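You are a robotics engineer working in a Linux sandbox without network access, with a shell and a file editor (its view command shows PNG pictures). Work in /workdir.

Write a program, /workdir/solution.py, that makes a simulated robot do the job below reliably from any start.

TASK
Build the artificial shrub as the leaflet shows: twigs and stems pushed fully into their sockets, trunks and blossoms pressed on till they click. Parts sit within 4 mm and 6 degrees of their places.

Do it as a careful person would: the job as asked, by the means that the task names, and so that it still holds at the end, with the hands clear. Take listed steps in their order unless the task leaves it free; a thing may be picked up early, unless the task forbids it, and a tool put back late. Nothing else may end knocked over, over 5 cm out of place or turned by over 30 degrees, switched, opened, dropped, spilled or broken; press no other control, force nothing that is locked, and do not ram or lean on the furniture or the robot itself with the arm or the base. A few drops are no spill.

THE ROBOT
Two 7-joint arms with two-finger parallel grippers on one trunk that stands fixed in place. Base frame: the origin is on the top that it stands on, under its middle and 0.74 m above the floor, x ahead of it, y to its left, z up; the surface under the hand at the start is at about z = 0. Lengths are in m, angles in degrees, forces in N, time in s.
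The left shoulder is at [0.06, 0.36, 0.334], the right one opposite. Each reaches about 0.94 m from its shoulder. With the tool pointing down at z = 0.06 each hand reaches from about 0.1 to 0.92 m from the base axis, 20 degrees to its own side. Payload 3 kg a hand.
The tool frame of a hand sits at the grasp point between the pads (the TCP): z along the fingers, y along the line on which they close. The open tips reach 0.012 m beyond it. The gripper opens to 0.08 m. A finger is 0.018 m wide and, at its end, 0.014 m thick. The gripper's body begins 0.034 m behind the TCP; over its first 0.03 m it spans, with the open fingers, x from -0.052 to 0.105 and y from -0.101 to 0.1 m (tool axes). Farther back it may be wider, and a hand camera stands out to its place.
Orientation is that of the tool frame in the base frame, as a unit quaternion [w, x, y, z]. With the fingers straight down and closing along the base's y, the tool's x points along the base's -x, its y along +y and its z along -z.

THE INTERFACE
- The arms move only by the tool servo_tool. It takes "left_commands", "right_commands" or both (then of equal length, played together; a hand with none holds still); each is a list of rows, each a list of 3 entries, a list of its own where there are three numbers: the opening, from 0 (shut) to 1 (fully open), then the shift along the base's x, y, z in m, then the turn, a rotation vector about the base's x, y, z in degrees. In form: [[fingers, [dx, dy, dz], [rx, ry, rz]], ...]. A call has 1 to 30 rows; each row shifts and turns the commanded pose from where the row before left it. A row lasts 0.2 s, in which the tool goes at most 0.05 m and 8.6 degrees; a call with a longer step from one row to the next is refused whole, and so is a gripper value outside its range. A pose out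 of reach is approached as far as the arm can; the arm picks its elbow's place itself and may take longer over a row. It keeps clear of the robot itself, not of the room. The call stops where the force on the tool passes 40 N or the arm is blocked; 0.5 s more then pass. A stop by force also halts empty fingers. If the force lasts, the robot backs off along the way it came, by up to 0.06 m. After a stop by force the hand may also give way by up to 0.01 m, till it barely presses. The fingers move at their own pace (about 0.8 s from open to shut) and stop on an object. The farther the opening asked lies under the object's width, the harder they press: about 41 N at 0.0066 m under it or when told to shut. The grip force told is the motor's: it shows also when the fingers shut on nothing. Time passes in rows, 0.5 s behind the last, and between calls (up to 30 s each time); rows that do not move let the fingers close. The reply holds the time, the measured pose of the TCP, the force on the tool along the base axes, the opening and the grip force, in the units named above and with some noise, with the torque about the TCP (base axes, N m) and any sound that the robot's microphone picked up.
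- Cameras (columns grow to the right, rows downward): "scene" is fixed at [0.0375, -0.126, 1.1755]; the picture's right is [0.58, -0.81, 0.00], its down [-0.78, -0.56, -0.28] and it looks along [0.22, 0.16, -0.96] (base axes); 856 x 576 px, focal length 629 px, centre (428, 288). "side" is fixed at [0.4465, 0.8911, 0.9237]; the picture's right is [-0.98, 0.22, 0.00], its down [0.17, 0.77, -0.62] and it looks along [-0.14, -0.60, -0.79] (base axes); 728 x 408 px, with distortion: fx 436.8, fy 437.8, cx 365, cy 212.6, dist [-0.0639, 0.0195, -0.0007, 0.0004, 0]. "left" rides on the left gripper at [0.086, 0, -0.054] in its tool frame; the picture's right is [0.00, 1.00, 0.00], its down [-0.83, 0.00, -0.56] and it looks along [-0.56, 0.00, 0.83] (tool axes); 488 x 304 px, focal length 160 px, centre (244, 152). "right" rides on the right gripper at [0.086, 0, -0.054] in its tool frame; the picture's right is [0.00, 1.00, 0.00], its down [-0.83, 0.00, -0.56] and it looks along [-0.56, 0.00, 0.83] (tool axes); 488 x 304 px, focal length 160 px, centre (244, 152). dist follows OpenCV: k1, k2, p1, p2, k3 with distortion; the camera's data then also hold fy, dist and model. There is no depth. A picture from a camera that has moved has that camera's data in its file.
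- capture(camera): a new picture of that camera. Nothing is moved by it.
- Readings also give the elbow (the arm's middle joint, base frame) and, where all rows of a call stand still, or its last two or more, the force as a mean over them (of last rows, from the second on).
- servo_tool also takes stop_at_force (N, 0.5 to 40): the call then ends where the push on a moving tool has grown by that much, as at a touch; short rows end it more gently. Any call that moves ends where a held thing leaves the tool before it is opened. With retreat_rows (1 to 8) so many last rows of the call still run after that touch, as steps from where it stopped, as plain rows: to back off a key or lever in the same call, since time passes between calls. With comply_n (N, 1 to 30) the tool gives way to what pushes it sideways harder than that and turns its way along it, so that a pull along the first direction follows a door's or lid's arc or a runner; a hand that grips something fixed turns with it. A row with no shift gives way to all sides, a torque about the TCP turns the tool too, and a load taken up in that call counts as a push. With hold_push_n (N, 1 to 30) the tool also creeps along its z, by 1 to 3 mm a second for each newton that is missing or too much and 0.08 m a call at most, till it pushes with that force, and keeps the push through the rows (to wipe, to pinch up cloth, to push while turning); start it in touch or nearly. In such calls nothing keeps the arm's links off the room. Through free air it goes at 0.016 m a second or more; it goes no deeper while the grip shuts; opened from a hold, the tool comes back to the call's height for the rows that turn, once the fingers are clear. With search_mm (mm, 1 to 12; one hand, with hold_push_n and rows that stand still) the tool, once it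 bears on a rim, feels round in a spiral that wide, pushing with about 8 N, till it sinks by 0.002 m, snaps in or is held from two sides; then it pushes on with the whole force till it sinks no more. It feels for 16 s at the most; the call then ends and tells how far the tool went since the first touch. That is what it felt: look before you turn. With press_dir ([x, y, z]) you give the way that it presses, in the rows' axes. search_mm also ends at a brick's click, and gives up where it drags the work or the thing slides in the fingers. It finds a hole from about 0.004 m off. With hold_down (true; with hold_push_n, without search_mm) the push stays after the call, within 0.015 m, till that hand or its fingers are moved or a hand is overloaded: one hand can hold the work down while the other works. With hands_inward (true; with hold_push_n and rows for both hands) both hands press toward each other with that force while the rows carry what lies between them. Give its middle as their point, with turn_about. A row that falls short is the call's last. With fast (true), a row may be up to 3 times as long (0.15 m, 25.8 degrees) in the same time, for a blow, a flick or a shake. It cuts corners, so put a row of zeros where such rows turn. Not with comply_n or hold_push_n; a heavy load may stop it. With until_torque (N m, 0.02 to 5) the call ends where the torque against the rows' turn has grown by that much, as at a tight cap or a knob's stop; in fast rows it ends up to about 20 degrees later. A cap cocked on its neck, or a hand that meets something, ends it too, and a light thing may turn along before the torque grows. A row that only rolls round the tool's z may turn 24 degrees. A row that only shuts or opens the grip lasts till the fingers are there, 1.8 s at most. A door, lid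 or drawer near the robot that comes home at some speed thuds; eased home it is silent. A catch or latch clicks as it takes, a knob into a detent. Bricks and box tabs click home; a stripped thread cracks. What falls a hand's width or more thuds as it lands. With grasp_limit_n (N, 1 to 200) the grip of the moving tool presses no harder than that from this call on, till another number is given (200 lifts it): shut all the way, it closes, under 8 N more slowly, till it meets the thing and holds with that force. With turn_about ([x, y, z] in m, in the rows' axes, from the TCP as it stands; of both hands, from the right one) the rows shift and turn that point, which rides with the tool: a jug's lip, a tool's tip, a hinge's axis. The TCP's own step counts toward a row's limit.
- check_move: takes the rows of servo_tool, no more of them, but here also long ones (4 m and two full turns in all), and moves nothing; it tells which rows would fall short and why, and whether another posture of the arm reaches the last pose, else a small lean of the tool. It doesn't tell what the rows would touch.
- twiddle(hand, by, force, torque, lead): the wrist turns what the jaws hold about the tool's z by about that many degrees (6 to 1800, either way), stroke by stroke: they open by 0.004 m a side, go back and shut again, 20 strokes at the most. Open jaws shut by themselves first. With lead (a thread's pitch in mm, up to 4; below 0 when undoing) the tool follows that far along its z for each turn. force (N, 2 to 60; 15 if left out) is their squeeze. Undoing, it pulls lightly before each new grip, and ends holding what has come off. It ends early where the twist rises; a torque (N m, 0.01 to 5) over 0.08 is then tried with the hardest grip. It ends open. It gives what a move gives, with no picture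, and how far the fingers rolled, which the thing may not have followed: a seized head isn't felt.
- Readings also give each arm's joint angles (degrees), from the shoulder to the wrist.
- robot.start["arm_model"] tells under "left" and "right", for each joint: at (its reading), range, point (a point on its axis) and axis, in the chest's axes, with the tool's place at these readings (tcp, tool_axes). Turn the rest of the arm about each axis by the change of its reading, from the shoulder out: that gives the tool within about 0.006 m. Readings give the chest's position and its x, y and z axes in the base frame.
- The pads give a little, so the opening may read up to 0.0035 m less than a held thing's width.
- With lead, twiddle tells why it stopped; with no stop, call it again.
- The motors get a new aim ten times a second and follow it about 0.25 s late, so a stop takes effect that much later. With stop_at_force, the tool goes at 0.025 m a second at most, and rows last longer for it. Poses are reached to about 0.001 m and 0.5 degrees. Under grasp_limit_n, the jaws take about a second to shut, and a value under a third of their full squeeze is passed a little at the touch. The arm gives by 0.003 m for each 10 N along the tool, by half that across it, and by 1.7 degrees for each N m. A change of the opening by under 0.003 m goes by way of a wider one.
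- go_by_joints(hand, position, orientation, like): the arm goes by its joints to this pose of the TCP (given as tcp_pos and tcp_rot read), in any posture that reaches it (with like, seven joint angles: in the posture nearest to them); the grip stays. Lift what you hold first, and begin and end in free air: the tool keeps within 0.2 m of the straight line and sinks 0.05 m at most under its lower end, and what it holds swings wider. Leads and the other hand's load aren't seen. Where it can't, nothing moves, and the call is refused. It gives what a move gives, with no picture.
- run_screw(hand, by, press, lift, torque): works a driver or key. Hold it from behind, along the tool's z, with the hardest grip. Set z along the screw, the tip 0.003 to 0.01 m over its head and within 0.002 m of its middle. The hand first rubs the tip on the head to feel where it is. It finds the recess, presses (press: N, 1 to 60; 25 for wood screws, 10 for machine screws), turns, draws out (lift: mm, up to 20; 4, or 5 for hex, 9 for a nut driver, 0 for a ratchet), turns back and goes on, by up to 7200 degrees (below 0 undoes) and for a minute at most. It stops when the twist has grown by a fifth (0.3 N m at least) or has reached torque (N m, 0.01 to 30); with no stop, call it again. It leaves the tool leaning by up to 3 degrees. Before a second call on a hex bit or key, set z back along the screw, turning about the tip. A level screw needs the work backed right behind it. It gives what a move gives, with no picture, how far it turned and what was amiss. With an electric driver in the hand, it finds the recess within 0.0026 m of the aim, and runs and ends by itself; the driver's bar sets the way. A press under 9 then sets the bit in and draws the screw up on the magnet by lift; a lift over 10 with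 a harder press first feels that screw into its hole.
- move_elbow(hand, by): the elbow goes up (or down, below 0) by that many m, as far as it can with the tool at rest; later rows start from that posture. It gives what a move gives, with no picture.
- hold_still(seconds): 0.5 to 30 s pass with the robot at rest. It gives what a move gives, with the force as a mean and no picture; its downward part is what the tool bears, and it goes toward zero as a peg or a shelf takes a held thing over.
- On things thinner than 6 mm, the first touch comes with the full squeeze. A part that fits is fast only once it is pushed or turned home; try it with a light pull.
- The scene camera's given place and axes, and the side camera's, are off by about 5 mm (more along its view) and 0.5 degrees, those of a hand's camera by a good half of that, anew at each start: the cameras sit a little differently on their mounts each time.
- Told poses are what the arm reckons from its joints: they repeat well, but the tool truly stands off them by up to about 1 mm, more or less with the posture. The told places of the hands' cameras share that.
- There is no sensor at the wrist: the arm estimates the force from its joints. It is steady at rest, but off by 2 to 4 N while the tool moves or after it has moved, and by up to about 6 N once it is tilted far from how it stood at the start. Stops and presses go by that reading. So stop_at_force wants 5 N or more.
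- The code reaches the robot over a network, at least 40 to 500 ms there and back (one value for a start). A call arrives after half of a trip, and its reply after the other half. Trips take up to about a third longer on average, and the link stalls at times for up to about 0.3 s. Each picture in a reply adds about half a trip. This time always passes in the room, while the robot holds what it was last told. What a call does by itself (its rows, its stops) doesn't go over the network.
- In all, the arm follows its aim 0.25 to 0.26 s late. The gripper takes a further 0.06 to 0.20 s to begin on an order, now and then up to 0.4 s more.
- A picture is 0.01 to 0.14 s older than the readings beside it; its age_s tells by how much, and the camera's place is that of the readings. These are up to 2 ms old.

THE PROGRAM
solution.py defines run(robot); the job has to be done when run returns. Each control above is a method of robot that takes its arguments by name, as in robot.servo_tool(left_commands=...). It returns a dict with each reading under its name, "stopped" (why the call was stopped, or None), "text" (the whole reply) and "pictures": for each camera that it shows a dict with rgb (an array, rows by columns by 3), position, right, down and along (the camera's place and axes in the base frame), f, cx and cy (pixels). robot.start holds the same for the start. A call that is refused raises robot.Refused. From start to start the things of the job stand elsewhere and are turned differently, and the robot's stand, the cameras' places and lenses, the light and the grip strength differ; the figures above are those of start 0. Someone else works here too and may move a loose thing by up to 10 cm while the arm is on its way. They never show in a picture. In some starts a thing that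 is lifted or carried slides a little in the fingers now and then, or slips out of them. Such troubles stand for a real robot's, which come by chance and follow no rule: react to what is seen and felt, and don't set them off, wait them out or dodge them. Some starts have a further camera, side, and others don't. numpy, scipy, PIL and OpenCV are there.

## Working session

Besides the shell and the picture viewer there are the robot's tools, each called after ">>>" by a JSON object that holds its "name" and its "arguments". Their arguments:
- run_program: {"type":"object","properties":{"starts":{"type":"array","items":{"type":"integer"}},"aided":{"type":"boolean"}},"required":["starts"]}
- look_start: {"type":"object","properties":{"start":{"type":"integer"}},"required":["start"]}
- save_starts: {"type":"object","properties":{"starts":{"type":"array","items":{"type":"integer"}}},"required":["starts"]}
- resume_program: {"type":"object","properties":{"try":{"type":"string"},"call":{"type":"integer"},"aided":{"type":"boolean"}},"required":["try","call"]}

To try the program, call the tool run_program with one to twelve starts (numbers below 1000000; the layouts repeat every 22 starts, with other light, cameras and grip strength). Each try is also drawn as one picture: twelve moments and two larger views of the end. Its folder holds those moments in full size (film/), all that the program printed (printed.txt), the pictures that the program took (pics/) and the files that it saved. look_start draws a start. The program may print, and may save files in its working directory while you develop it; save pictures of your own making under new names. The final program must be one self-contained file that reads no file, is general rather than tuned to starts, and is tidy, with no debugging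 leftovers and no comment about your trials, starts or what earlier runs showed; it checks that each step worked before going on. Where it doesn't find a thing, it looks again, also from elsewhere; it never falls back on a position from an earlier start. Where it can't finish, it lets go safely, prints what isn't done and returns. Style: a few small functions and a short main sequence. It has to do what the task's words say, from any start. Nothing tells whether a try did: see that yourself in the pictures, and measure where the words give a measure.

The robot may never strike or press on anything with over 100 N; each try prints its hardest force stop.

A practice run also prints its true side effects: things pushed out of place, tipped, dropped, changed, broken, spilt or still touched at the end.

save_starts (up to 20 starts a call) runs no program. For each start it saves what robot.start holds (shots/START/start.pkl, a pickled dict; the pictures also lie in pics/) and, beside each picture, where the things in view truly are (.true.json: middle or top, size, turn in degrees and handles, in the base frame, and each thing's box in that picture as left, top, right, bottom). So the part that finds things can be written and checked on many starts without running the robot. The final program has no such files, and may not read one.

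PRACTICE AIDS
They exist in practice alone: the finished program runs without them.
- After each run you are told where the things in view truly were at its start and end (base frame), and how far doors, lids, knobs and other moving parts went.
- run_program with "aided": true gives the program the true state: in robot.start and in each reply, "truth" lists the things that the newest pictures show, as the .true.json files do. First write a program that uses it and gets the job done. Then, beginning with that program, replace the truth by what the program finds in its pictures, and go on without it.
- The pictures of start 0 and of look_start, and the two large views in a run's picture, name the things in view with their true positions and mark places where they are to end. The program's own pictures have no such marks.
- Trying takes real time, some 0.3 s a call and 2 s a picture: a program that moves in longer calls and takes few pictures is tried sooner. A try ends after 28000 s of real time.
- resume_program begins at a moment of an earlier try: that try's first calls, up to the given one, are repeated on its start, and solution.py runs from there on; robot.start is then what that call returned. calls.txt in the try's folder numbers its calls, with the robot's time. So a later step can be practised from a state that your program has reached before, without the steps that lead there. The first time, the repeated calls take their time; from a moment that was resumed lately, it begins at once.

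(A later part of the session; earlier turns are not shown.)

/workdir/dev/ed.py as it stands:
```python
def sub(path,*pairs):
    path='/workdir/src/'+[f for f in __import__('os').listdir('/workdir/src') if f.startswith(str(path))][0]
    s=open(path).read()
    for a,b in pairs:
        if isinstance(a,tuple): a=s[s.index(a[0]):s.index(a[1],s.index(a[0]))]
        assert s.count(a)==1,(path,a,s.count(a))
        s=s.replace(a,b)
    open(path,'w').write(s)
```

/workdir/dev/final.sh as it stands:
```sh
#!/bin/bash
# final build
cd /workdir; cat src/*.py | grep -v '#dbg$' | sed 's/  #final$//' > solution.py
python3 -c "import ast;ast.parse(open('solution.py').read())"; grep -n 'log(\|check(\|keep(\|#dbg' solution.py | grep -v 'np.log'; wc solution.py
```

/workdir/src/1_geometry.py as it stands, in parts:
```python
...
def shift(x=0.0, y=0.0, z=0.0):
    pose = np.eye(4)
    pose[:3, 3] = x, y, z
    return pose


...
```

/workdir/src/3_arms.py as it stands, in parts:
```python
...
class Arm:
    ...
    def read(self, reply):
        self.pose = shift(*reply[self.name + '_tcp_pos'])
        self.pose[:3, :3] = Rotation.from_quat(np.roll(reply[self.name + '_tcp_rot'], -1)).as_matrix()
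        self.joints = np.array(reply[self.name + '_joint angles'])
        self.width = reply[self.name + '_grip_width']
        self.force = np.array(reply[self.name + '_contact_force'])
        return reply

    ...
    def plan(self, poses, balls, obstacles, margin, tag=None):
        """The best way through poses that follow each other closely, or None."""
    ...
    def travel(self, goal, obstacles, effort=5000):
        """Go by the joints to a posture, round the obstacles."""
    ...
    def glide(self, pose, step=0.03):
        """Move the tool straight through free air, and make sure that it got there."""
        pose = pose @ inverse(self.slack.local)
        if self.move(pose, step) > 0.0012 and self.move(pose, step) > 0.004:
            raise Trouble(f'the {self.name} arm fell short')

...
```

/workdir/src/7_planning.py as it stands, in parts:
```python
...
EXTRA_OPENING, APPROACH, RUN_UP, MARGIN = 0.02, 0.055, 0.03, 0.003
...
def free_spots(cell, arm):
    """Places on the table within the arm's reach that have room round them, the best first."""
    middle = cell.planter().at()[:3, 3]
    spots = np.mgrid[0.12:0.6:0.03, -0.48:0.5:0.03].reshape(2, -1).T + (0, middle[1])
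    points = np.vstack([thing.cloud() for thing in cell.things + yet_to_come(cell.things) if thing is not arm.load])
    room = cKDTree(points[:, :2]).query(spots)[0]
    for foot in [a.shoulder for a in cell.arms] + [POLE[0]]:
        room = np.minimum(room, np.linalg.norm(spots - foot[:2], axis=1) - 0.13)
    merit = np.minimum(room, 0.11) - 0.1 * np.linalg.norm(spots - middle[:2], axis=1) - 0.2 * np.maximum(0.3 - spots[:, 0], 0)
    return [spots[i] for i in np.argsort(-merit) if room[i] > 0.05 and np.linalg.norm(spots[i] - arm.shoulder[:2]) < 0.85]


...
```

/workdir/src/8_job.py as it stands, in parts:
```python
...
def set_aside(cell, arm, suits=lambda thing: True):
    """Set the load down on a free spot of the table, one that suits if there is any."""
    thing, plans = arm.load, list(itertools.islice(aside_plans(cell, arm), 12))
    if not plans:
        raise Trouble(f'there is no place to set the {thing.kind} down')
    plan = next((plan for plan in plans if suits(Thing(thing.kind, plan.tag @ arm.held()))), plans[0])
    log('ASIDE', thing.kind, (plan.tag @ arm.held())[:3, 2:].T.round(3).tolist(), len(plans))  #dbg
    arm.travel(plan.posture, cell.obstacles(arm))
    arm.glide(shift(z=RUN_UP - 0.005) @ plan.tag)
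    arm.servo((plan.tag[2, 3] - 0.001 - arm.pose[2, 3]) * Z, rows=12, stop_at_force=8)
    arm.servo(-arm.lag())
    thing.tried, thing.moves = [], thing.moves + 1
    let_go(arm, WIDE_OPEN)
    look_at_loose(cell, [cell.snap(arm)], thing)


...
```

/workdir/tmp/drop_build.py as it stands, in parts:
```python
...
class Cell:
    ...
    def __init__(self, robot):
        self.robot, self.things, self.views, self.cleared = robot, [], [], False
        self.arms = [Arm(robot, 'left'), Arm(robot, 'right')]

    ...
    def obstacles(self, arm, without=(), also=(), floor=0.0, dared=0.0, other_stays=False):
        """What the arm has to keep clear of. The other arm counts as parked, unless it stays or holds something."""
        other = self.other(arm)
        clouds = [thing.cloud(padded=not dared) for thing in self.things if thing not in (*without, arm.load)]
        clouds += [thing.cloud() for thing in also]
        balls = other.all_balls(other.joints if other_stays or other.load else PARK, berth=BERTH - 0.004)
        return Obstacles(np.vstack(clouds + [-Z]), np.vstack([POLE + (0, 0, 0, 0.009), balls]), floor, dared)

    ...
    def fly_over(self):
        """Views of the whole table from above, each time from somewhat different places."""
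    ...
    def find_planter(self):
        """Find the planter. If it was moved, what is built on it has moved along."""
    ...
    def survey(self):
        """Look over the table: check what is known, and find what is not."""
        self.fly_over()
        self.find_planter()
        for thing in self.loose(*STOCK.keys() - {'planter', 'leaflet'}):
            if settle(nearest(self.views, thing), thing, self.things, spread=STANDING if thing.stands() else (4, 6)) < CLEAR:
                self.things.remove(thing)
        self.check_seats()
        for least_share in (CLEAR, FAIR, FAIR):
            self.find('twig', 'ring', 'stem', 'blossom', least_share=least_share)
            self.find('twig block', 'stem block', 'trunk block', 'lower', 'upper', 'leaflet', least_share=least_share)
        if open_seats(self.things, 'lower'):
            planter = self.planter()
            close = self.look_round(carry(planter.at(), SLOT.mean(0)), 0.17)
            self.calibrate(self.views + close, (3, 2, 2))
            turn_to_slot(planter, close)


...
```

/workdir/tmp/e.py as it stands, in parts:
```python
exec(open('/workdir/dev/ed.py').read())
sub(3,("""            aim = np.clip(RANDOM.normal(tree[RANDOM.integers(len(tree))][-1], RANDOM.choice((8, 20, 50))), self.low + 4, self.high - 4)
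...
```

```bash
cd /workdir && export OMP_NUM_THREADS=1 OPENBLAS_NUM_THREADS=1 && python3 - <<'P'
exec(open('/workdir/dev/ed.py').read())
sub(6,("self.robot, self.things, self.views, self.cleared = robot, [], [], False","self.robot, self.things, self.views, self.used_spots, self.cleared = robot, [], [], [], False"),
("""        self.fly_over()
        self.find_planter()""","""        self.fly_over()
        self.used_spots = []
        self.find_planter()"""))
sub(7,("if thing is not arm.load])\n    room","if thing is not arm.load] + cell.used_spots)\n    room"))
sub(8,("""    arm.travel(plan.posture, cell.obstacles(arm))
    arm.glide(shift(z=RUN_UP - 0.005)""","""    cell.used_spots.append(plan.tag[:3, 3])
    arm.travel(plan.posture, cell.obstacles(arm))
    arm.glide(shift(z=RUN_UP - 0.005)"""))
P
(timeout 500 python3 dev/sim.py 6 7 3 16 2>&1 | cut -c1-220 > tmp/s1.txt &  timeout 500 python3 dev/sim.py 12 15 20 8 2>&1 | cut -c1-220 > tmp/s2.txt; wait); cat tmp/s1.txt tmp/s2.txt; cp -r src old/src_k; bash dev/final.sh; cat src/1_geometry.py src/4_vision.py src/5_finding.py
```

```text
6 ok 59s hops 113 path 58 riR-15 loR-15 (r118) blL0 >aside blL15 >aside twR-15 (r67) twL0 twR0 twR0 upR-15 stR45 stR-15 stR-15 (r91) blR-15 (r68) blL0 blR-15
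7 ok 62s hops 118 path 52 riR0 loL-120f loR0 twR0 >aside twR0 >aside twL-15 twR0 twL0 twL15 upL30 stL-15 stL0 stL0 blL-15 blR0 (r153) blL30
3 ok 67s hops 132 path 56 riR-15 loR15 >aside loR0 upR0 >aside blL0 >aside stL0 >aside twR-15 twR15 twL-15 twR0 upL0 stL15 stR-15 stL15 blL15 blR15 (r68) blR-15
16 ok 63s hops 121 path 55 riL0 loR0 blL0 >aside twR0 >aside twR-15 twR0 twL-15 twR0 upR0 stL-15 stR-15 stR30 blL0 blL15 (r83) blR-45 >aside blR0
12 ok 69s hops 124 path 57 riR-15 loR-15 >aside loR0 blL0 >aside blL0 >aside twR-15 twR0 twL-15 twL60 >aside twR0 upR0 stL0 stL-15 (r83) stL15 blL0 blR15 blL0
15 ok 60s hops 117 path 46 riR-15 loL0 blL-15 >aside twL0 >aside stL0 >aside blL15 >aside twR-15 twL0 twR0 twR0 upR-15 stR-15 stR0 stR30 blR-15 blR0 blR30 (r108) (r88)
20 ok 53s hops 106 path 47 riR-15 (r92) loR-90f loL0 blL15 >aside stL15 >aside twR-15 twR0 twL0 twR0 upR15 stR15 stR0 stR-15 blR-15 blR0 blR-15
8 ok 54s hops 121 path 56 riL-15 loL-45 (r86) stR0 >aside blR0 >aside twR0 >aside twL-15 twR0 twL15 twL15 upR0 (r136) stL-15 stL0 stL0 blL-15 blL-15 blL30
 1708 10959 89170 solution.py
"""Builds the artificial shrub: moss ring, lower trunk, twigs, upper trunk, stems, blossoms.

Poses are 4 x 4 matrices in the base frame; lengths are in m and angles in degrees.
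"""
import functools
import itertools
from collections import namedtuple

import cv2
import numpy as np
from scipy.spatial import ConvexHull, cKDTree
from scipy.spatial.transform import Rotation

X, Y, Z = np.eye(3)
CIRCLE = np.array([(np.cos(a), np.sin(a)) for a in np.radians(np.arange(0, 360, 30))])
RANDOM = np.random.default_rng(0)


class Trouble(Exception):
    """A step did not work."""


class NoWay(Trouble):
    """An arm found no way to a place."""


# ---------------------------------------------------------------- geometry

def unit(v):
    return np.asarray(v, float) / np.linalg.norm(v)


def shift(x=0.0, y=0.0, z=0.0):
    pose = np.eye(4)
    pose[:3, 3] = x, y, z
    return pose


def turn(axis, degrees):
    pose = np.eye(4)
    pose[:3, :3] = Rotation.from_rotvec(np.radians(degrees) * np.asarray(axis, float)).as_matrix()
    return pose


def inverse(pose):
    return np.linalg.inv(pose)


def carry(pose, points):
    """Points given in the frame of the pose, expressed in the outer frame."""
    return np.asarray(points) @ pose[:3, :3].T + pose[:3, 3]


def rotation_between(a, b):
    """Rotation vector, in degrees, that turns pose a into pose b."""
    return np.degrees(Rotation.from_matrix(b[:3, :3] @ a[:3, :3].T).as_rotvec())


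def twist_of(pose):
    return np.r_[pose[:3, 3], Rotation.from_matrix(pose[:3, :3]).as_rotvec()]


def angle(u, v):
    return np.degrees(np.arccos(np.clip(unit(u) @ unit(v), -1, 1)))


def is_near(a, b):
    """Whether two poses are much the same, but for a turn about their z."""
    return np.linalg.norm((a - b)[:3, 3]) < 0.0035 and angle(a[:3, 2], b[:3, 2]) < 7


def thin_out(points, spacing):
    return points[np.unique(np.round(points / spacing).astype(int), axis=0, return_index=True)[1]]


class Frame:
    """A pose that rides on a parent frame. If it has a home, a fit keeps it near that."""

    def __init__(self, local, parent=None, home=None):
        self.local, self.parent, self.home = local, parent, home

    def at(self, view=None):
        """The pose in the base frame: now, or when the view was taken."""
        return self.parent.at(view) @ self.local if self.parent else self.local

    def chain(self, view=None):
        """This frame and those that it rides on, each with its pose."""
        return [(self, self.at(view))] + (self.parent.chain(view) if self.parent else [])


def play(parent=None):
    """A frame for a small unknown offset."""
    return Frame(np.eye(4), parent, np.eye(4))


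def tube(z0, r0, z1, r1, pose=np.eye(4), sides=16):
    """Corners of a cone or cylinder along z, from sizes in mm."""
    a = np.linspace(0, 2 * np.pi, sides, endpoint=False)
    rims = [np.c_[r * np.cos(a), r * np.sin(a), np.full(sides, z)] for z, r in ((z0, r0), (z1, r1))]
    return carry(pose, np.vstack(rims) / 1000)


def hoop(section, count):
    """Convex pieces of a ring with this section of (radius, height) corners in mm."""
    corners = np.insert(np.array(section) / 1000, 1, 0, axis=1)
    return [np.vstack([carry(turn(Z, 360 * k / count), corners) for k in (i, i + 1)]) for i in range(count)]


def box(xs, ys, zs):
    """Corners of a box, from sizes in mm."""
    return np.array(list(itertools.product(xs, ys, zs))) / 1000


def lathe(colour, *profile):
    """Pieces of a round body with this profile of (height, radius) corners in mm."""
    return [(colour, tube(*low, *high)) for low, high in zip(profile, profile[1:]) if high[0] > low[0]]


def leaves(heading, foot, radius, height, width, bend):
    """A pair of leaves that grow from the axis at the foot's height to a tip at the radius and height, in mm."""
    along = np.array([radius - 2, 0, height - foot])
    outline = [[2, side * w * width / 2, foot] + t * along + unit(np.cross(along, Y)) * bend * 4 * t * (1 - t)
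               for t, w in ((0, 0.1), (0.2, 0.7), (0.45, 1), (0.7, 0.75), (1, 0.02)) for side in (-1, 1)]
    return [('green', carry(turn(Z, heading + half), np.array(outline) / 1000)) for half in (0, 180)]


def fill(corners, spacing):
    """Points throughout a convex piece."""
    for _ in range(2 if len(corners) <= 8 else 1):
        steps = np.linspace(0, 1, int(np.linalg.norm(np.ptp(corners, axis=0)) / spacing) + 2)[:, None, None, None]
        seeds = corners[::len(corners) // 64 + 1]
        corners = thin_out((seeds[:, None] * steps + seeds[None] * (1 - steps)).reshape(-1, 3), spacing)
    return corners


# ---------------------------------------------------------------- seeing

# Shares of a thing's outline that have to lie on edges in the pictures.
FAINT, PLAIN, FAIR, CLEAR = 0.15, 0.3, 0.4, 0.55


def ramp(value, low, high):
    return np.clip((value - low) / (high - low), 0, 1)


def sample(image, pixels):
    pixels = np.asarray(pixels, np.float32) - 0.5
    return cv2.remap(np.float32(image), pixels[..., 0], pixels[..., 1], cv2.INTER_LINEAR, borderMode=cv2.BORDER_REPLICATE)


def overlaps(pixels, window):
    return ((pixels.max(-2) > window[0]) & (pixels.min(-2) < window[1])).all(-1)


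class View:
    """A picture of a hand's camera, with where the robot was when it was taken."""

    def __init__(self, picture, arm, arms):
        self.arm, self.focal = arm, picture['f']
        self.centre = np.array([picture['cx'], picture['cy']])
        self.tools, self.camera = {a: (a.pose, a.slack) for a in arms}, arm.camera
        self.image = picture['rgb']
        self.size = np.array(self.image.shape[1::-1])
        self.balls = np.vstack([POLE] + [a.all_balls(a.joints) for a in arms])
        self.colours = None

    def logs(self):
        return np.log(cv2.GaussianBlur(np.float32(self.image), (0, 0), 0.6) + 6)

    def project(self, points):
        """Pixels and depths of points."""
        local = carry(inverse(self.camera.at(self)), points)
        return self.centre + self.focal * local[..., :2] / np.maximum(local[..., 2:], 0.005), local[..., 2]

    def inside(self, pixels, depth):
        return (depth > 0.02) & (pixels > 3).all(-1) & (pixels < self.size - 3).all(-1)

    def table_logs(self):
        """The colours seen where the middle of the table lies."""
        pixels, depth = self.project(np.mgrid[0.15:0.5:0.01, -0.45:0.45:0.01, 0:1].reshape(3, -1).T)
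        return self.logs()[tuple(pixels[self.inside(pixels, depth)].astype(int).T[::-1])]

    def colour(self, name):
        """How much each pixel looks like this colour, judged against the grey of the table."""
        if self.colours is None:
            red, green, blue = np.moveaxis(self.logs() - self.arm.grey, 2, 0)
            u, v, light = red - green, blue - green, (red + green + blue) / 3
            warm = ramp(np.minimum(u, -v), 0.04, 0.13)
            green, pink, brown = ramp(-u - 0.35 * v, 0.08, 0.24), ramp(u + v, 0.2, 0.45), warm * ramp(u - 0.2 * light, 0.16, 0.27)
            colours = {'green': green, 'pink': pink, 'warm': warm, 'grey': 1 - np.max([green, pink, warm], axis=0),
                       'bark': brown - 0.7 * cv2.morphologyEx(brown, cv2.MORPH_OPEN, np.ones((25, 25))),
                       'yellow': ramp(-v, 0.2, 0.5), 'black': ramp(light, -0.3, -2.5),
                       'ink': ramp(cv2.medianBlur(np.uint8(light * 50 + 190), 15) - (light * 50 + 190), 1, 8)}
            self.colours = {key: np.uint8(255 * value) for key, value in colours.items()}
        return self.colours[name] / np.float32(255)

    def robot_pieces(self, window):
        """The outlines of the balls that stand for the robot."""
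        rays, radii = self.balls[:, :3] - self.camera.at(self)[:3, 3], self.balls[:, 3] + 0.002
        distance = np.linalg.norm(rays, axis=1)
        side = np.cross(rays, (0.3, 0.5, 0.8))
        axes = np.stack([side, np.cross(rays / distance[:, None], side)], 1) / np.linalg.norm(side, axis=1)[:, None, None]
        widths = radii / np.sqrt(np.maximum(1 - (radii / distance) ** 2, 0.1))
        pixels, depth = self.project(self.balls[:, None, :3] + CIRCLE @ axes * widths[:, None, None])
        shown = overlaps(pixels, window) & (depth.max(1) > 0.02) & (distance > np.maximum(radii, 0.035))
        return [(distance[i], None, 'hand' if distance[i] < 0.14 else 'arm', None, cv2.convexHull(np.float32(pixels[i]))[:, 0])
                for i in np.flatnonzero(shown)]

    def draw(self, things, window=None):
        """The pieces of the things from far to near, and a double-size map of which one each pixel shows."""
        window = (0, self.size) if window is None else window
        pieces, eye = self.robot_pieces(window), self.camera.at(self)[:3, 3]
        for thing in things:
            points = carry(thing.at(self), CORNERS[thing.kind])
            pixels, depth = self.project(points)
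            if not overlaps(pixels, window):
                continue
            distance = np.linalg.norm(points - eye, axis=1)
            for (colour, corners), end in zip(SHAPES[thing.kind], ENDS[thing.kind]):
                own = np.s_[end - len(corners):end]
                if depth[own].min() > 0.012 and corners[:, 2].max() > thing.sunk:
                    hull = cv2.convexHull(pixels[own].astype(np.float32), returnPoints=False)[:, 0]
                    far = distance[own].mean() if thing.kind in PARTS else distance[own].max()
                    pieces.append((far, thing, colour, corners[hull], pixels[own][hull]))
        pieces.sort(key=lambda piece: -piece[0])
        labels = np.full(2 * self.size[::-1], -1, np.int16)
        for i, piece in enumerate(pieces):
            cv2.fillConvexPoly(labels, np.round(piece[4] * 16 - 4).astype(np.int32), i, shift=3)
        return pieces, labels

    def outlines(self, wanted, things):
        """For each wanted thing, its visible outline: points in its frame, normals in the picture, and colours."""
        pixels, depth = self.project(np.vstack([carry(thing.at(self), CORNERS[thing.kind]) for thing in wanted]))
        pixels = pixels[self.inside(pixels, depth)]
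        if not len(pixels):
            return []
        pieces, labels = self.draw(things, (pixels.min(0) - 9, pixels.max(0) + 9))
        colours = np.array([piece[2] for piece in pieces] + ['table'])
        found = {}
        for i, (_, thing, colour, corners, pixels) in enumerate(pieces):
            if thing not in wanted:
                continue
            sides = np.roll(pixels, -1, 0) - pixels
            lengths = np.linalg.norm(sides, axis=1) + 1e-9
            at = np.interp(np.arange(0.7, lengths.sum(), 1.5), np.r_[0, lengths.cumsum()], np.arange(len(sides) + 1))
            side, part = at.astype(int), at[:, None] % 1
            points = corners[side] + part * (np.roll(corners, -1, 0) - corners)[side]
            normals = (sides[:, ::-1] * (1, -1) / lengths[:, None])[side]
            where, depth = self.project(carry(thing.at(self), points))
            shown = self.inside(where, depth)
            within, beyond, farther = (labels[tuple(((where + d * normals) * 2 * shown[:, None]).astype(int).T[::-1])]
                                       for d in (-0.7, 0.7, 1.8))
            shown &= (colours[within] == colour) & (beyond < i)
            for label in (beyond, farther):
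                shown &= (colours[label] != colour) & (colours[label] != 'hand')
            found.setdefault((thing, colour), []).append(np.c_[points, normals][shown])
        return [(thing, colour, np.vstack(rows)) for (thing, colour), rows in found.items() if sum(map(len, rows))]

    def edges(self, pixels, normals, colour, reach):
        """How far along each normal the edge of a patch of this colour lies, and how plain it is."""
        offsets = np.arange(-reach - 2, reach + 2.1, 0.5)
        lines = pixels[:, None] + offsets[:, None] * normals[:, None]
        aside = 0.7 * normals[:, None, ::-1] * (1, -1)
        values = np.mean(np.split(sample(self.image, np.vstack([lines + aside, lines - aside])), 2), axis=0)
        alike = sample(self.colour('warm' if colour in ('brown', 'wood') else colour), lines)
        step = values[:, 5:-3] - values[:, 3:-5]
        contrast = np.linalg.norm(step, axis=2)
        score = contrast / (values[:, :-8] + values[:, 8:] + 50).mean(2)
        score *= (0.15 + alike[:, 1:-7]) * (1.3 - alike[:, 7:-1]) * np.exp(-0.5 * (offsets[4:-4] / reach) ** 2)
        if colour in ('brown', 'green', 'black'):
            score *= np.where(step.sum(2) > 0, 1, 0.3)
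        peak = (contrast[:, 1:-1] >= contrast[:, :-2]) & (contrast[:, 1:-1] > contrast[:, 2:])
        score = score[:, 1:-1] * peak
        row, best = np.arange(len(score)), score.argmax(1)
        before, top, after = (contrast[row, best + k] for k in range(3))
        fraction = np.clip((before - after) / (before - 2 * top + after - 1e-6) / 2, -0.5, 0.5)
        return offsets[5:-5][best] + fraction / 2, ramp(score[row, best], 0.02, 0.16)


def fit(views, wanted, things, free, reaches=(6, 4, 3, 2, 2), with_slack=True):
    """Move the free frames till the outlines of the wanted things lie on the edges in the views.

    free gives, for each frame, how far it may be off along and about its own axes, in mm and degrees.
    Returns the share of the outline that has an edge on it.
    """
    slacks = {slack: (0.5, 0.1) for view in views for _, slack in view.tools.values() if with_slack}
    free = {**slacks, **free}
    spread = np.concatenate([np.r_[np.ones(3) * mm / 1000, np.ones(3) * np.radians(deg)] for mm, deg in free.values()])
    slots = {frame: np.s_[6 * i:6 * i + 6] for i, frame in enumerate(free)}
    moved = np.concatenate([np.zeros(6) if f.home is None else twist_of(inverse(f.home) @ f.local) for f in free]) / spread
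    for reach in reaches:
        rows, misses, weights = [np.empty((0, len(spread)))], [[]], [[]]
        for view in views:
            eye = view.camera.at(view)
            for thing, colour, outline in view.outlines(wanted, things):
                points, normals = carry(thing.at(view), outline[:, :3]), outline[:, 3:]
                pixels, depth = view.project(points)
                miss, weight = view.edges(pixels, normals, colour, reach)
                slope = np.c_[normals * view.focal, -(normals * (pixels - view.centre)).sum(1)] / depth[:, None] @ eye[:3, :3].T
                row = np.zeros((len(points), len(spread)))
                for sign, start in ((1, thing), (-1, view.camera)):
                    for frame, pose in start.chain(view):
                        if frame in slots:
                            row[:, slots[frame]] += sign * np.hstack([slope @ pose[:3, :3],
                                                                      np.cross(points - pose[:3, 3], slope) @ pose[:3, :3]])
                rows.append(row * spread)
                misses.append(miss)
                weights.append(weight)
        rows, misses, weights = np.vstack(rows), np.concatenate(misses), np.concatenate(weights)
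        step = np.zeros(len(spread))
        for width in (2, 1, 0.5, 0.35):
            weighted = rows.T * weights / (1 + ((misses - rows @ step) / (width * reach)) ** 2) ** 2
            normal = weighted @ rows + np.eye(len(spread))
            step = np.linalg.solve(normal, weighted @ misses - moved)
        moved += step
        for frame, slot in slots.items():
            twist = (step * spread)[slot]
            frame.local = frame.local @ shift(*twist[:3]) @ turn(twist[3:], np.degrees(1))
    return (weights * (np.abs(misses - rows @ step) < 0.9)).sum() / (len(weights) + 20)


def settle(views, thing, things, guesses=(), spread=(4, 6), enough=CLEAR):
    """Fit a thing from its own pose, and while that is poor from each guess and from around the best.

    Returns the share of its outline that the views bear out.
    """
    def attempt(local):
        thing.local = local
        return fit(views, thing.with_riders(things), things, {thing: spread}, (4, 3, 2), with_slack=False), thing.local

    def best():
        return max(tried, key=lambda result: result[0] + 0.05 * (result is tried[0]))

    tried = [attempt(thing.local)]
    tried += (attempt(guess) for guess in guesses if best()[0] < enough)
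    middle = shift(*CLOUDS[thing.kind].mean(0))
    for scale in np.linspace(0, 1, 4):
        if 0.1 < best()[0] < CLEAR:
            move, spin = RANDOM.normal(0, scale, (2, 3))
            tried.append(attempt(best()[1] @ middle @ shift(*move * spread[0] / 2000) @ turn(spin, spread[1]) @ inverse(middle)))
    log('    settle', thing.kind, np.round([t[0] for t in tried], 2))  #dbg
    share, thing.local = best()
    return share


def spins_of(thing):
    """The poses that a twig or stem would have if it were turned about its axis."""
    return [thing.local @ turn(Z, spin) for spin in (20, -20, 40, -40, 60, -60, 80, -80) if thing.kind in LEAFY]


# ---------------------------------------------------------------- finding

CHANNELS = 'green', 'bark', 'pink', 'warm', 'ink'
TABLE = np.array([(-0.08, -0.8, -0.004), (0.76, 0.8, 0.172)])
STOCK = {'planter': 1, 'twig': 4, 'ring': 1, 'stem': 3, 'blossom': 3, 'twig block': 1, 'stem block': 1,
         'trunk block': 1, 'lower': 1, 'upper': 1, 'leaflet': 1}
USUAL_SCORE = {'planter': 0.75, 'twig': 0.42, 'ring': 0.75, 'stem': 0.45, 'blossom': 0.7, 'twig block': 0.75,
               'stem block': 0.75, 'trunk block': 0.75, 'lower': 0.48, 'upper': 0.52, 'leaflet': 0.35}
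LOOK_ALIKES = {'twig': [turn(Z, 90) @ shift(z=z) for z in (-0.018, 0.018)], 'stem': [turn(Z, 90)], 'lower': [turn(Z, 90)],
               'blossom': [shift(z=0.036) @ DOWN]}


def template(kind):
    """Points on a thing and beside it, with the channel that each is looked up in and its weight."""
    channel_of = {'green': 0, 'brown': 3 if kind == 'planter' else 1, 'pink': 2, 'wood': 3, 'ink': 4}
    pieces = [(fill(corners, 0.004), channel_of[colour]) for colour, corners in SHAPES[kind] if colour in channel_of]
    body = np.vstack([np.c_[points, np.full(len(points), channel)] for points, channel in pieces])
    if kind == 'blossom':
        body = body[body[:, 3] == 2]
    on = RANDOM.permutation(body)[:240]
    beside = body[RANDOM.integers(len(body), size=8000)]
    beside[:, :2] += 0.014 * CIRCLE[RANDOM.integers(12, size=8000)]
    beside = beside[cKDTree(body[:, :3]).query(beside[:, :3])[0] > 0.009][:160]
    weights = np.r_[np.full(len(on), 1 / len(on)), np.full(len(beside), -1 / len(beside))]
    return np.vstack([on, beside])[:, :3], np.vstack([on, beside])[:, 3].astype(int), weights


TEMPLATES = {kind: template(kind) for kind in SHAPES}


class Volume:
    """How much each place in a box looks like each colour, in all the views in which nothing known hides it."""
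    STEP = 0.004

    def __init__(self, views, known):
        self.views, self.known = views, list(known)
        self.origin, self.size = TABLE[0], np.round((TABLE[1] - TABLE[0]) / self.STEP).astype(int)
        sums, seen = np.zeros((2, *self.size[::-1], 3), np.float32), np.zeros((*self.size[::-1], 1), np.uint8)
        for view in views:
            pieces, labels = view.draw(known)
            tops = [carry(thing.at(view), corners)[:, 2].max() if thing else 1 for _, thing, _, corners, _ in pieces]
            cover = cv2.dilate(np.float32(tops + [-1])[labels[::2, ::2]], np.ones((3, 3)))
            layers = [np.log(view.colour(name) * 0.85 + 0.15) for name in CHANNELS] + [cover]
            images = cv2.merge(layers[:3]), cv2.merge(layers[3:])
            lens = np.c_[np.diag((view.focal, view.focal, 0))[:, :2], (*view.centre - 0.5, 1), 0 * Z]
            matrix = lens @ inverse(view.camera.at(view)) @ shift(*self.origin) @ np.diag((self.STEP,) * 3 + (1,))
            depth = matrix[2, 0] * np.arange(self.size[0]) + matrix[2, 1] * np.arange(self.size[1])[:, None]
            for k in range(self.size[2]):
                plane = np.c_[matrix[:, :2], matrix[:, 3] + k * matrix[:, 2]]
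                cuts = [cv2.warpPerspective(image, plane, self.size[:2], flags=cv2.INTER_LINEAR | cv2.WARP_INVERSE_MAP,
                                            borderValue=(0, 0, 1)) for image in images]
                shown = np.uint8((depth + plane[2, 2] > 0.03) & (cuts[1][..., 2] < self.origin[2] + k * self.STEP))
                for total, cut in zip(sums[:, k], cuts):
                    cv2.accumulate(cut, total, shown)
                seen[k, ..., 0] += shown
        self.values = np.empty((*self.size[::-1], len(CHANNELS)), np.float16)
        for k, count in enumerate(seen):
            logs = (np.dstack(sums[:, k])[..., :len(CHANNELS)] - 0.6) / (count + 0.3)
            self.values[k] = np.where(count > 1, (np.exp(logs) - 0.15) / 0.85, 0)
        for thing in known:
            self.erase(thing)

    def cells(self, points):
        index = np.clip(((points - self.origin) / self.STEP + 0.5).astype(int), 0, self.size - 1)
        return index[..., 2], index[..., 1], index[..., 0]

    def erase(self, thing):
        """Take out what a thing accounts for."""
        around = thin_out(thing.cloud(), self.STEP)[:, None] + np.mgrid[-1:2, -1:2, -1:2].reshape(3, -1).T * 0.006
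        self.values[self.cells(around)] = 0

    def best_shift(self, things):
        """The shift over the table after which these things together fit best."""
        ways = np.mgrid[-0.12:0.12:self.STEP, -0.12:0.12:self.STEP, 0:1].reshape(3, -1).T
        return shift(*ways[sum(self.score(t.kind, t.at()[:3, :3], t.at()[:3, 3] + ways) for t in things).argmax()])

    def score(self, kind, turns, places):
        """How well the kind of thing fits at each of these poses."""
        points, channels, weights = TEMPLATES[kind]
        turns = np.broadcast_to(turns, (*places.shape, 3)).reshape(-1, 3, 3)
        batches = zip(*(np.array_split(values, len(turns) // 100 + 1) for values in (turns, places.reshape(-1, 1, 3))))
        return np.concatenate([self.values[(*self.cells(points @ np.swapaxes(r, 1, 2) + p), channels)] @ weights
                               for r, p in batches]).reshape(places.shape[:-1])

    def search(self, kind, count=16000):
        """Different poses in which a kind of thing fits well and could rest on something, the best first, and its score."""
        def rest(turns, places, highest):
            """Move each pose to rest on the table or at most so high over it. Returns the scores, less for odd poses."""
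            lowest = (turns[..., 2, :] @ corners.T).min(-1) + places[..., 2]
            places[..., 2] += np.clip(lowest, 0, highest) - lowest
            return self.score(kind, turns, places) - 0.03 * tumbles - 1.5 * np.clip(lowest, 0, highest)

        points, channels, weights = TEMPLATES[kind]
        main = np.bincount(channels[weights > 0]).argmax()
        anchors = points[(channels == main) & (weights > 0)]
        corners = thin_out(CORNERS[kind][ConvexHull(CORNERS[kind], qhull_options='QJ').vertices], 0.004)
        middle, highest = anchors.mean(0), 0.07 * (kind in PARTS)
        hot = np.argwhere(self.values[..., main] > 0.4)[:, ::-1] * self.STEP + self.origin
        if not len(hot):
            return [], 0
        tumbles = (np.arange(count) % 4 > 0) & (kind in PARTS)
        turns = np.where(tumbles[:, None, None], Rotation.random(count, RANDOM).as_matrix(), about(Z, RANDOM.uniform(0, 7, count)))
        places = RANDOM.choice(hot, count) - np.einsum('nij,nj->ni', turns, RANDOM.choice(anchors, count))
        scores = rest(turns, places, highest * (np.arange(count) % 3 == 0))
        for step, scale in enumerate(np.geomspace(1, 0.08, 22)):
            keep = best_unlike(kind, turns, places + turns @ middle, scores, max(int(280 * 0.87 ** step), 36))
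            turns, places, scores, tumbles = turns[keep], places[keep], scores[keep], tumbles[keep]
            noise = RANDOM.normal(0, scale, (2, 12, len(keep), 3))
            spins = noise[0] * np.where(tumbles[:, None], 0.3, Z * (0.4 if kind in PARTS else 0.12))
            new_turns = Rotation.from_rotvec(spins.reshape(-1, 3)).as_matrix().reshape(12, -1, 3, 3) @ turns
            new_places = places + (turns - new_turns) @ middle + noise[1] * 0.008
            new_scores = rest(new_turns, new_places, highest)
            best = new_scores.argmax(0), np.arange(len(keep))
            better = new_scores[best] > scores
            for old, new in ((turns, new_turns), (places, new_places), (scores, new_scores)):
                old[better] = new[best][better]
        poses = np.tile(np.eye(4), (len(scores), 1, 1))
        poses[:, :3, :3], poses[:, :3, 3] = turns, places
        return [poses[i] for i in np.argsort(-scores) if scores[i] > 0.35 * USUAL_SCORE[kind]], scores.max()

    def confirm(self, kind, poses):
        """The thing at that one of the poses that the edges in the views bear out best, and its share."""
        tried = []
        for thing in (Thing(kind, pose) for pose in poses):
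            views, things = nearest(self.views, thing), self.known + [thing]
            share = fit(views, [thing], things, {thing: (4, 6)}, (4, 3, 2), with_slack=False)
            tried.append((share * self.is_new(thing), thing, views, things))
            if tried[-1][0] > CLEAR:
                break
        log('   confirm', kind, np.round([t[0] for t in tried], 2))  #dbg
        _, thing, views, things = max(tried, key=lambda result: result[0])
        if kind == 'ring' and thing.local[2, 2] < 0:
            thing.local = thing.local @ shift(z=0.0136) @ DOWN
        share = settle(views, thing, things, [thing.local @ change for change in LOOK_ALIKES.get(kind, ())], enough=1)
        return thing, share * self.is_new(thing)

    def is_new(self, thing):
        return all(np.linalg.norm(thing.middle() - other.middle()) > 0.014 for other in self.known)

    def pick_out(self, kinds, least_share):
        """Things of these kinds, the best fitting first."""
        found, best, kinds = [], {}, list(kinds)
        while kinds:
            best.update({kind: self.search(kind) for kind in dict.fromkeys(kinds) if kind not in best})
            kind = max(best, key=lambda k: best[k][1] / USUAL_SCORE[k])
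            poses, score = best.pop(kind)
            if poses and kind in PARTS:
                thing, share = self.confirm(kind, poses)
            elif poses:
                thing, share = Thing(kind, poses[0]), score > 0.6 * USUAL_SCORE[kind]
            if not poses or share < least_share:
                kinds = [k for k in kinds if k != kind]
                continue
            kinds.remove(kind)
            found.append(thing)
            self.known.append(thing)
            self.erase(thing)
            best = {k: (p, s) for k, (p, s) in best.items() if not p or self.score(k, p[0][:3, :3], p[0][:3, 3]) > s - 0.02}
        return found


def best_unlike(kind, turns, middles, scores, count):
    """Indices of the best scoring poses, leaving out those that are much like a better one, or too many at one place."""
    marks = [middles / 0.015, turns[..., 2] / 0.4]
    if kind not in SQUAT:
        marks.append((turns[..., :, None, 0] * turns[..., None, :, 0]).reshape(-1, 9) / 0.5)
    marks, order, kept = np.hstack(marks), np.argsort(-scores)[:4000], []
    while len(order) and len(kept) < count:
        kept.append(order[0])
        is_crowded = (np.linalg.norm(middles[kept] - middles[kept[-1]], axis=1) < 0.04).sum() >= count / 4
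        order = order[np.linalg.norm(marks[order] - marks[kept[-1]], axis=1) > 1]
        order = order[np.linalg.norm(middles[order] - middles[kept[-1]], axis=1) >= 0.04 * is_crowded]
    return kept


def nearest(views, thing, count=6):
    """The views that show a thing from nearest by."""
    middle = thing.middle()
    showing = [view for view in views if view.inside(*view.project(middle))]
    return sorted(showing, key=lambda view: np.linalg.norm(view.camera.at(view)[:3, 3] - middle))[:count]
```

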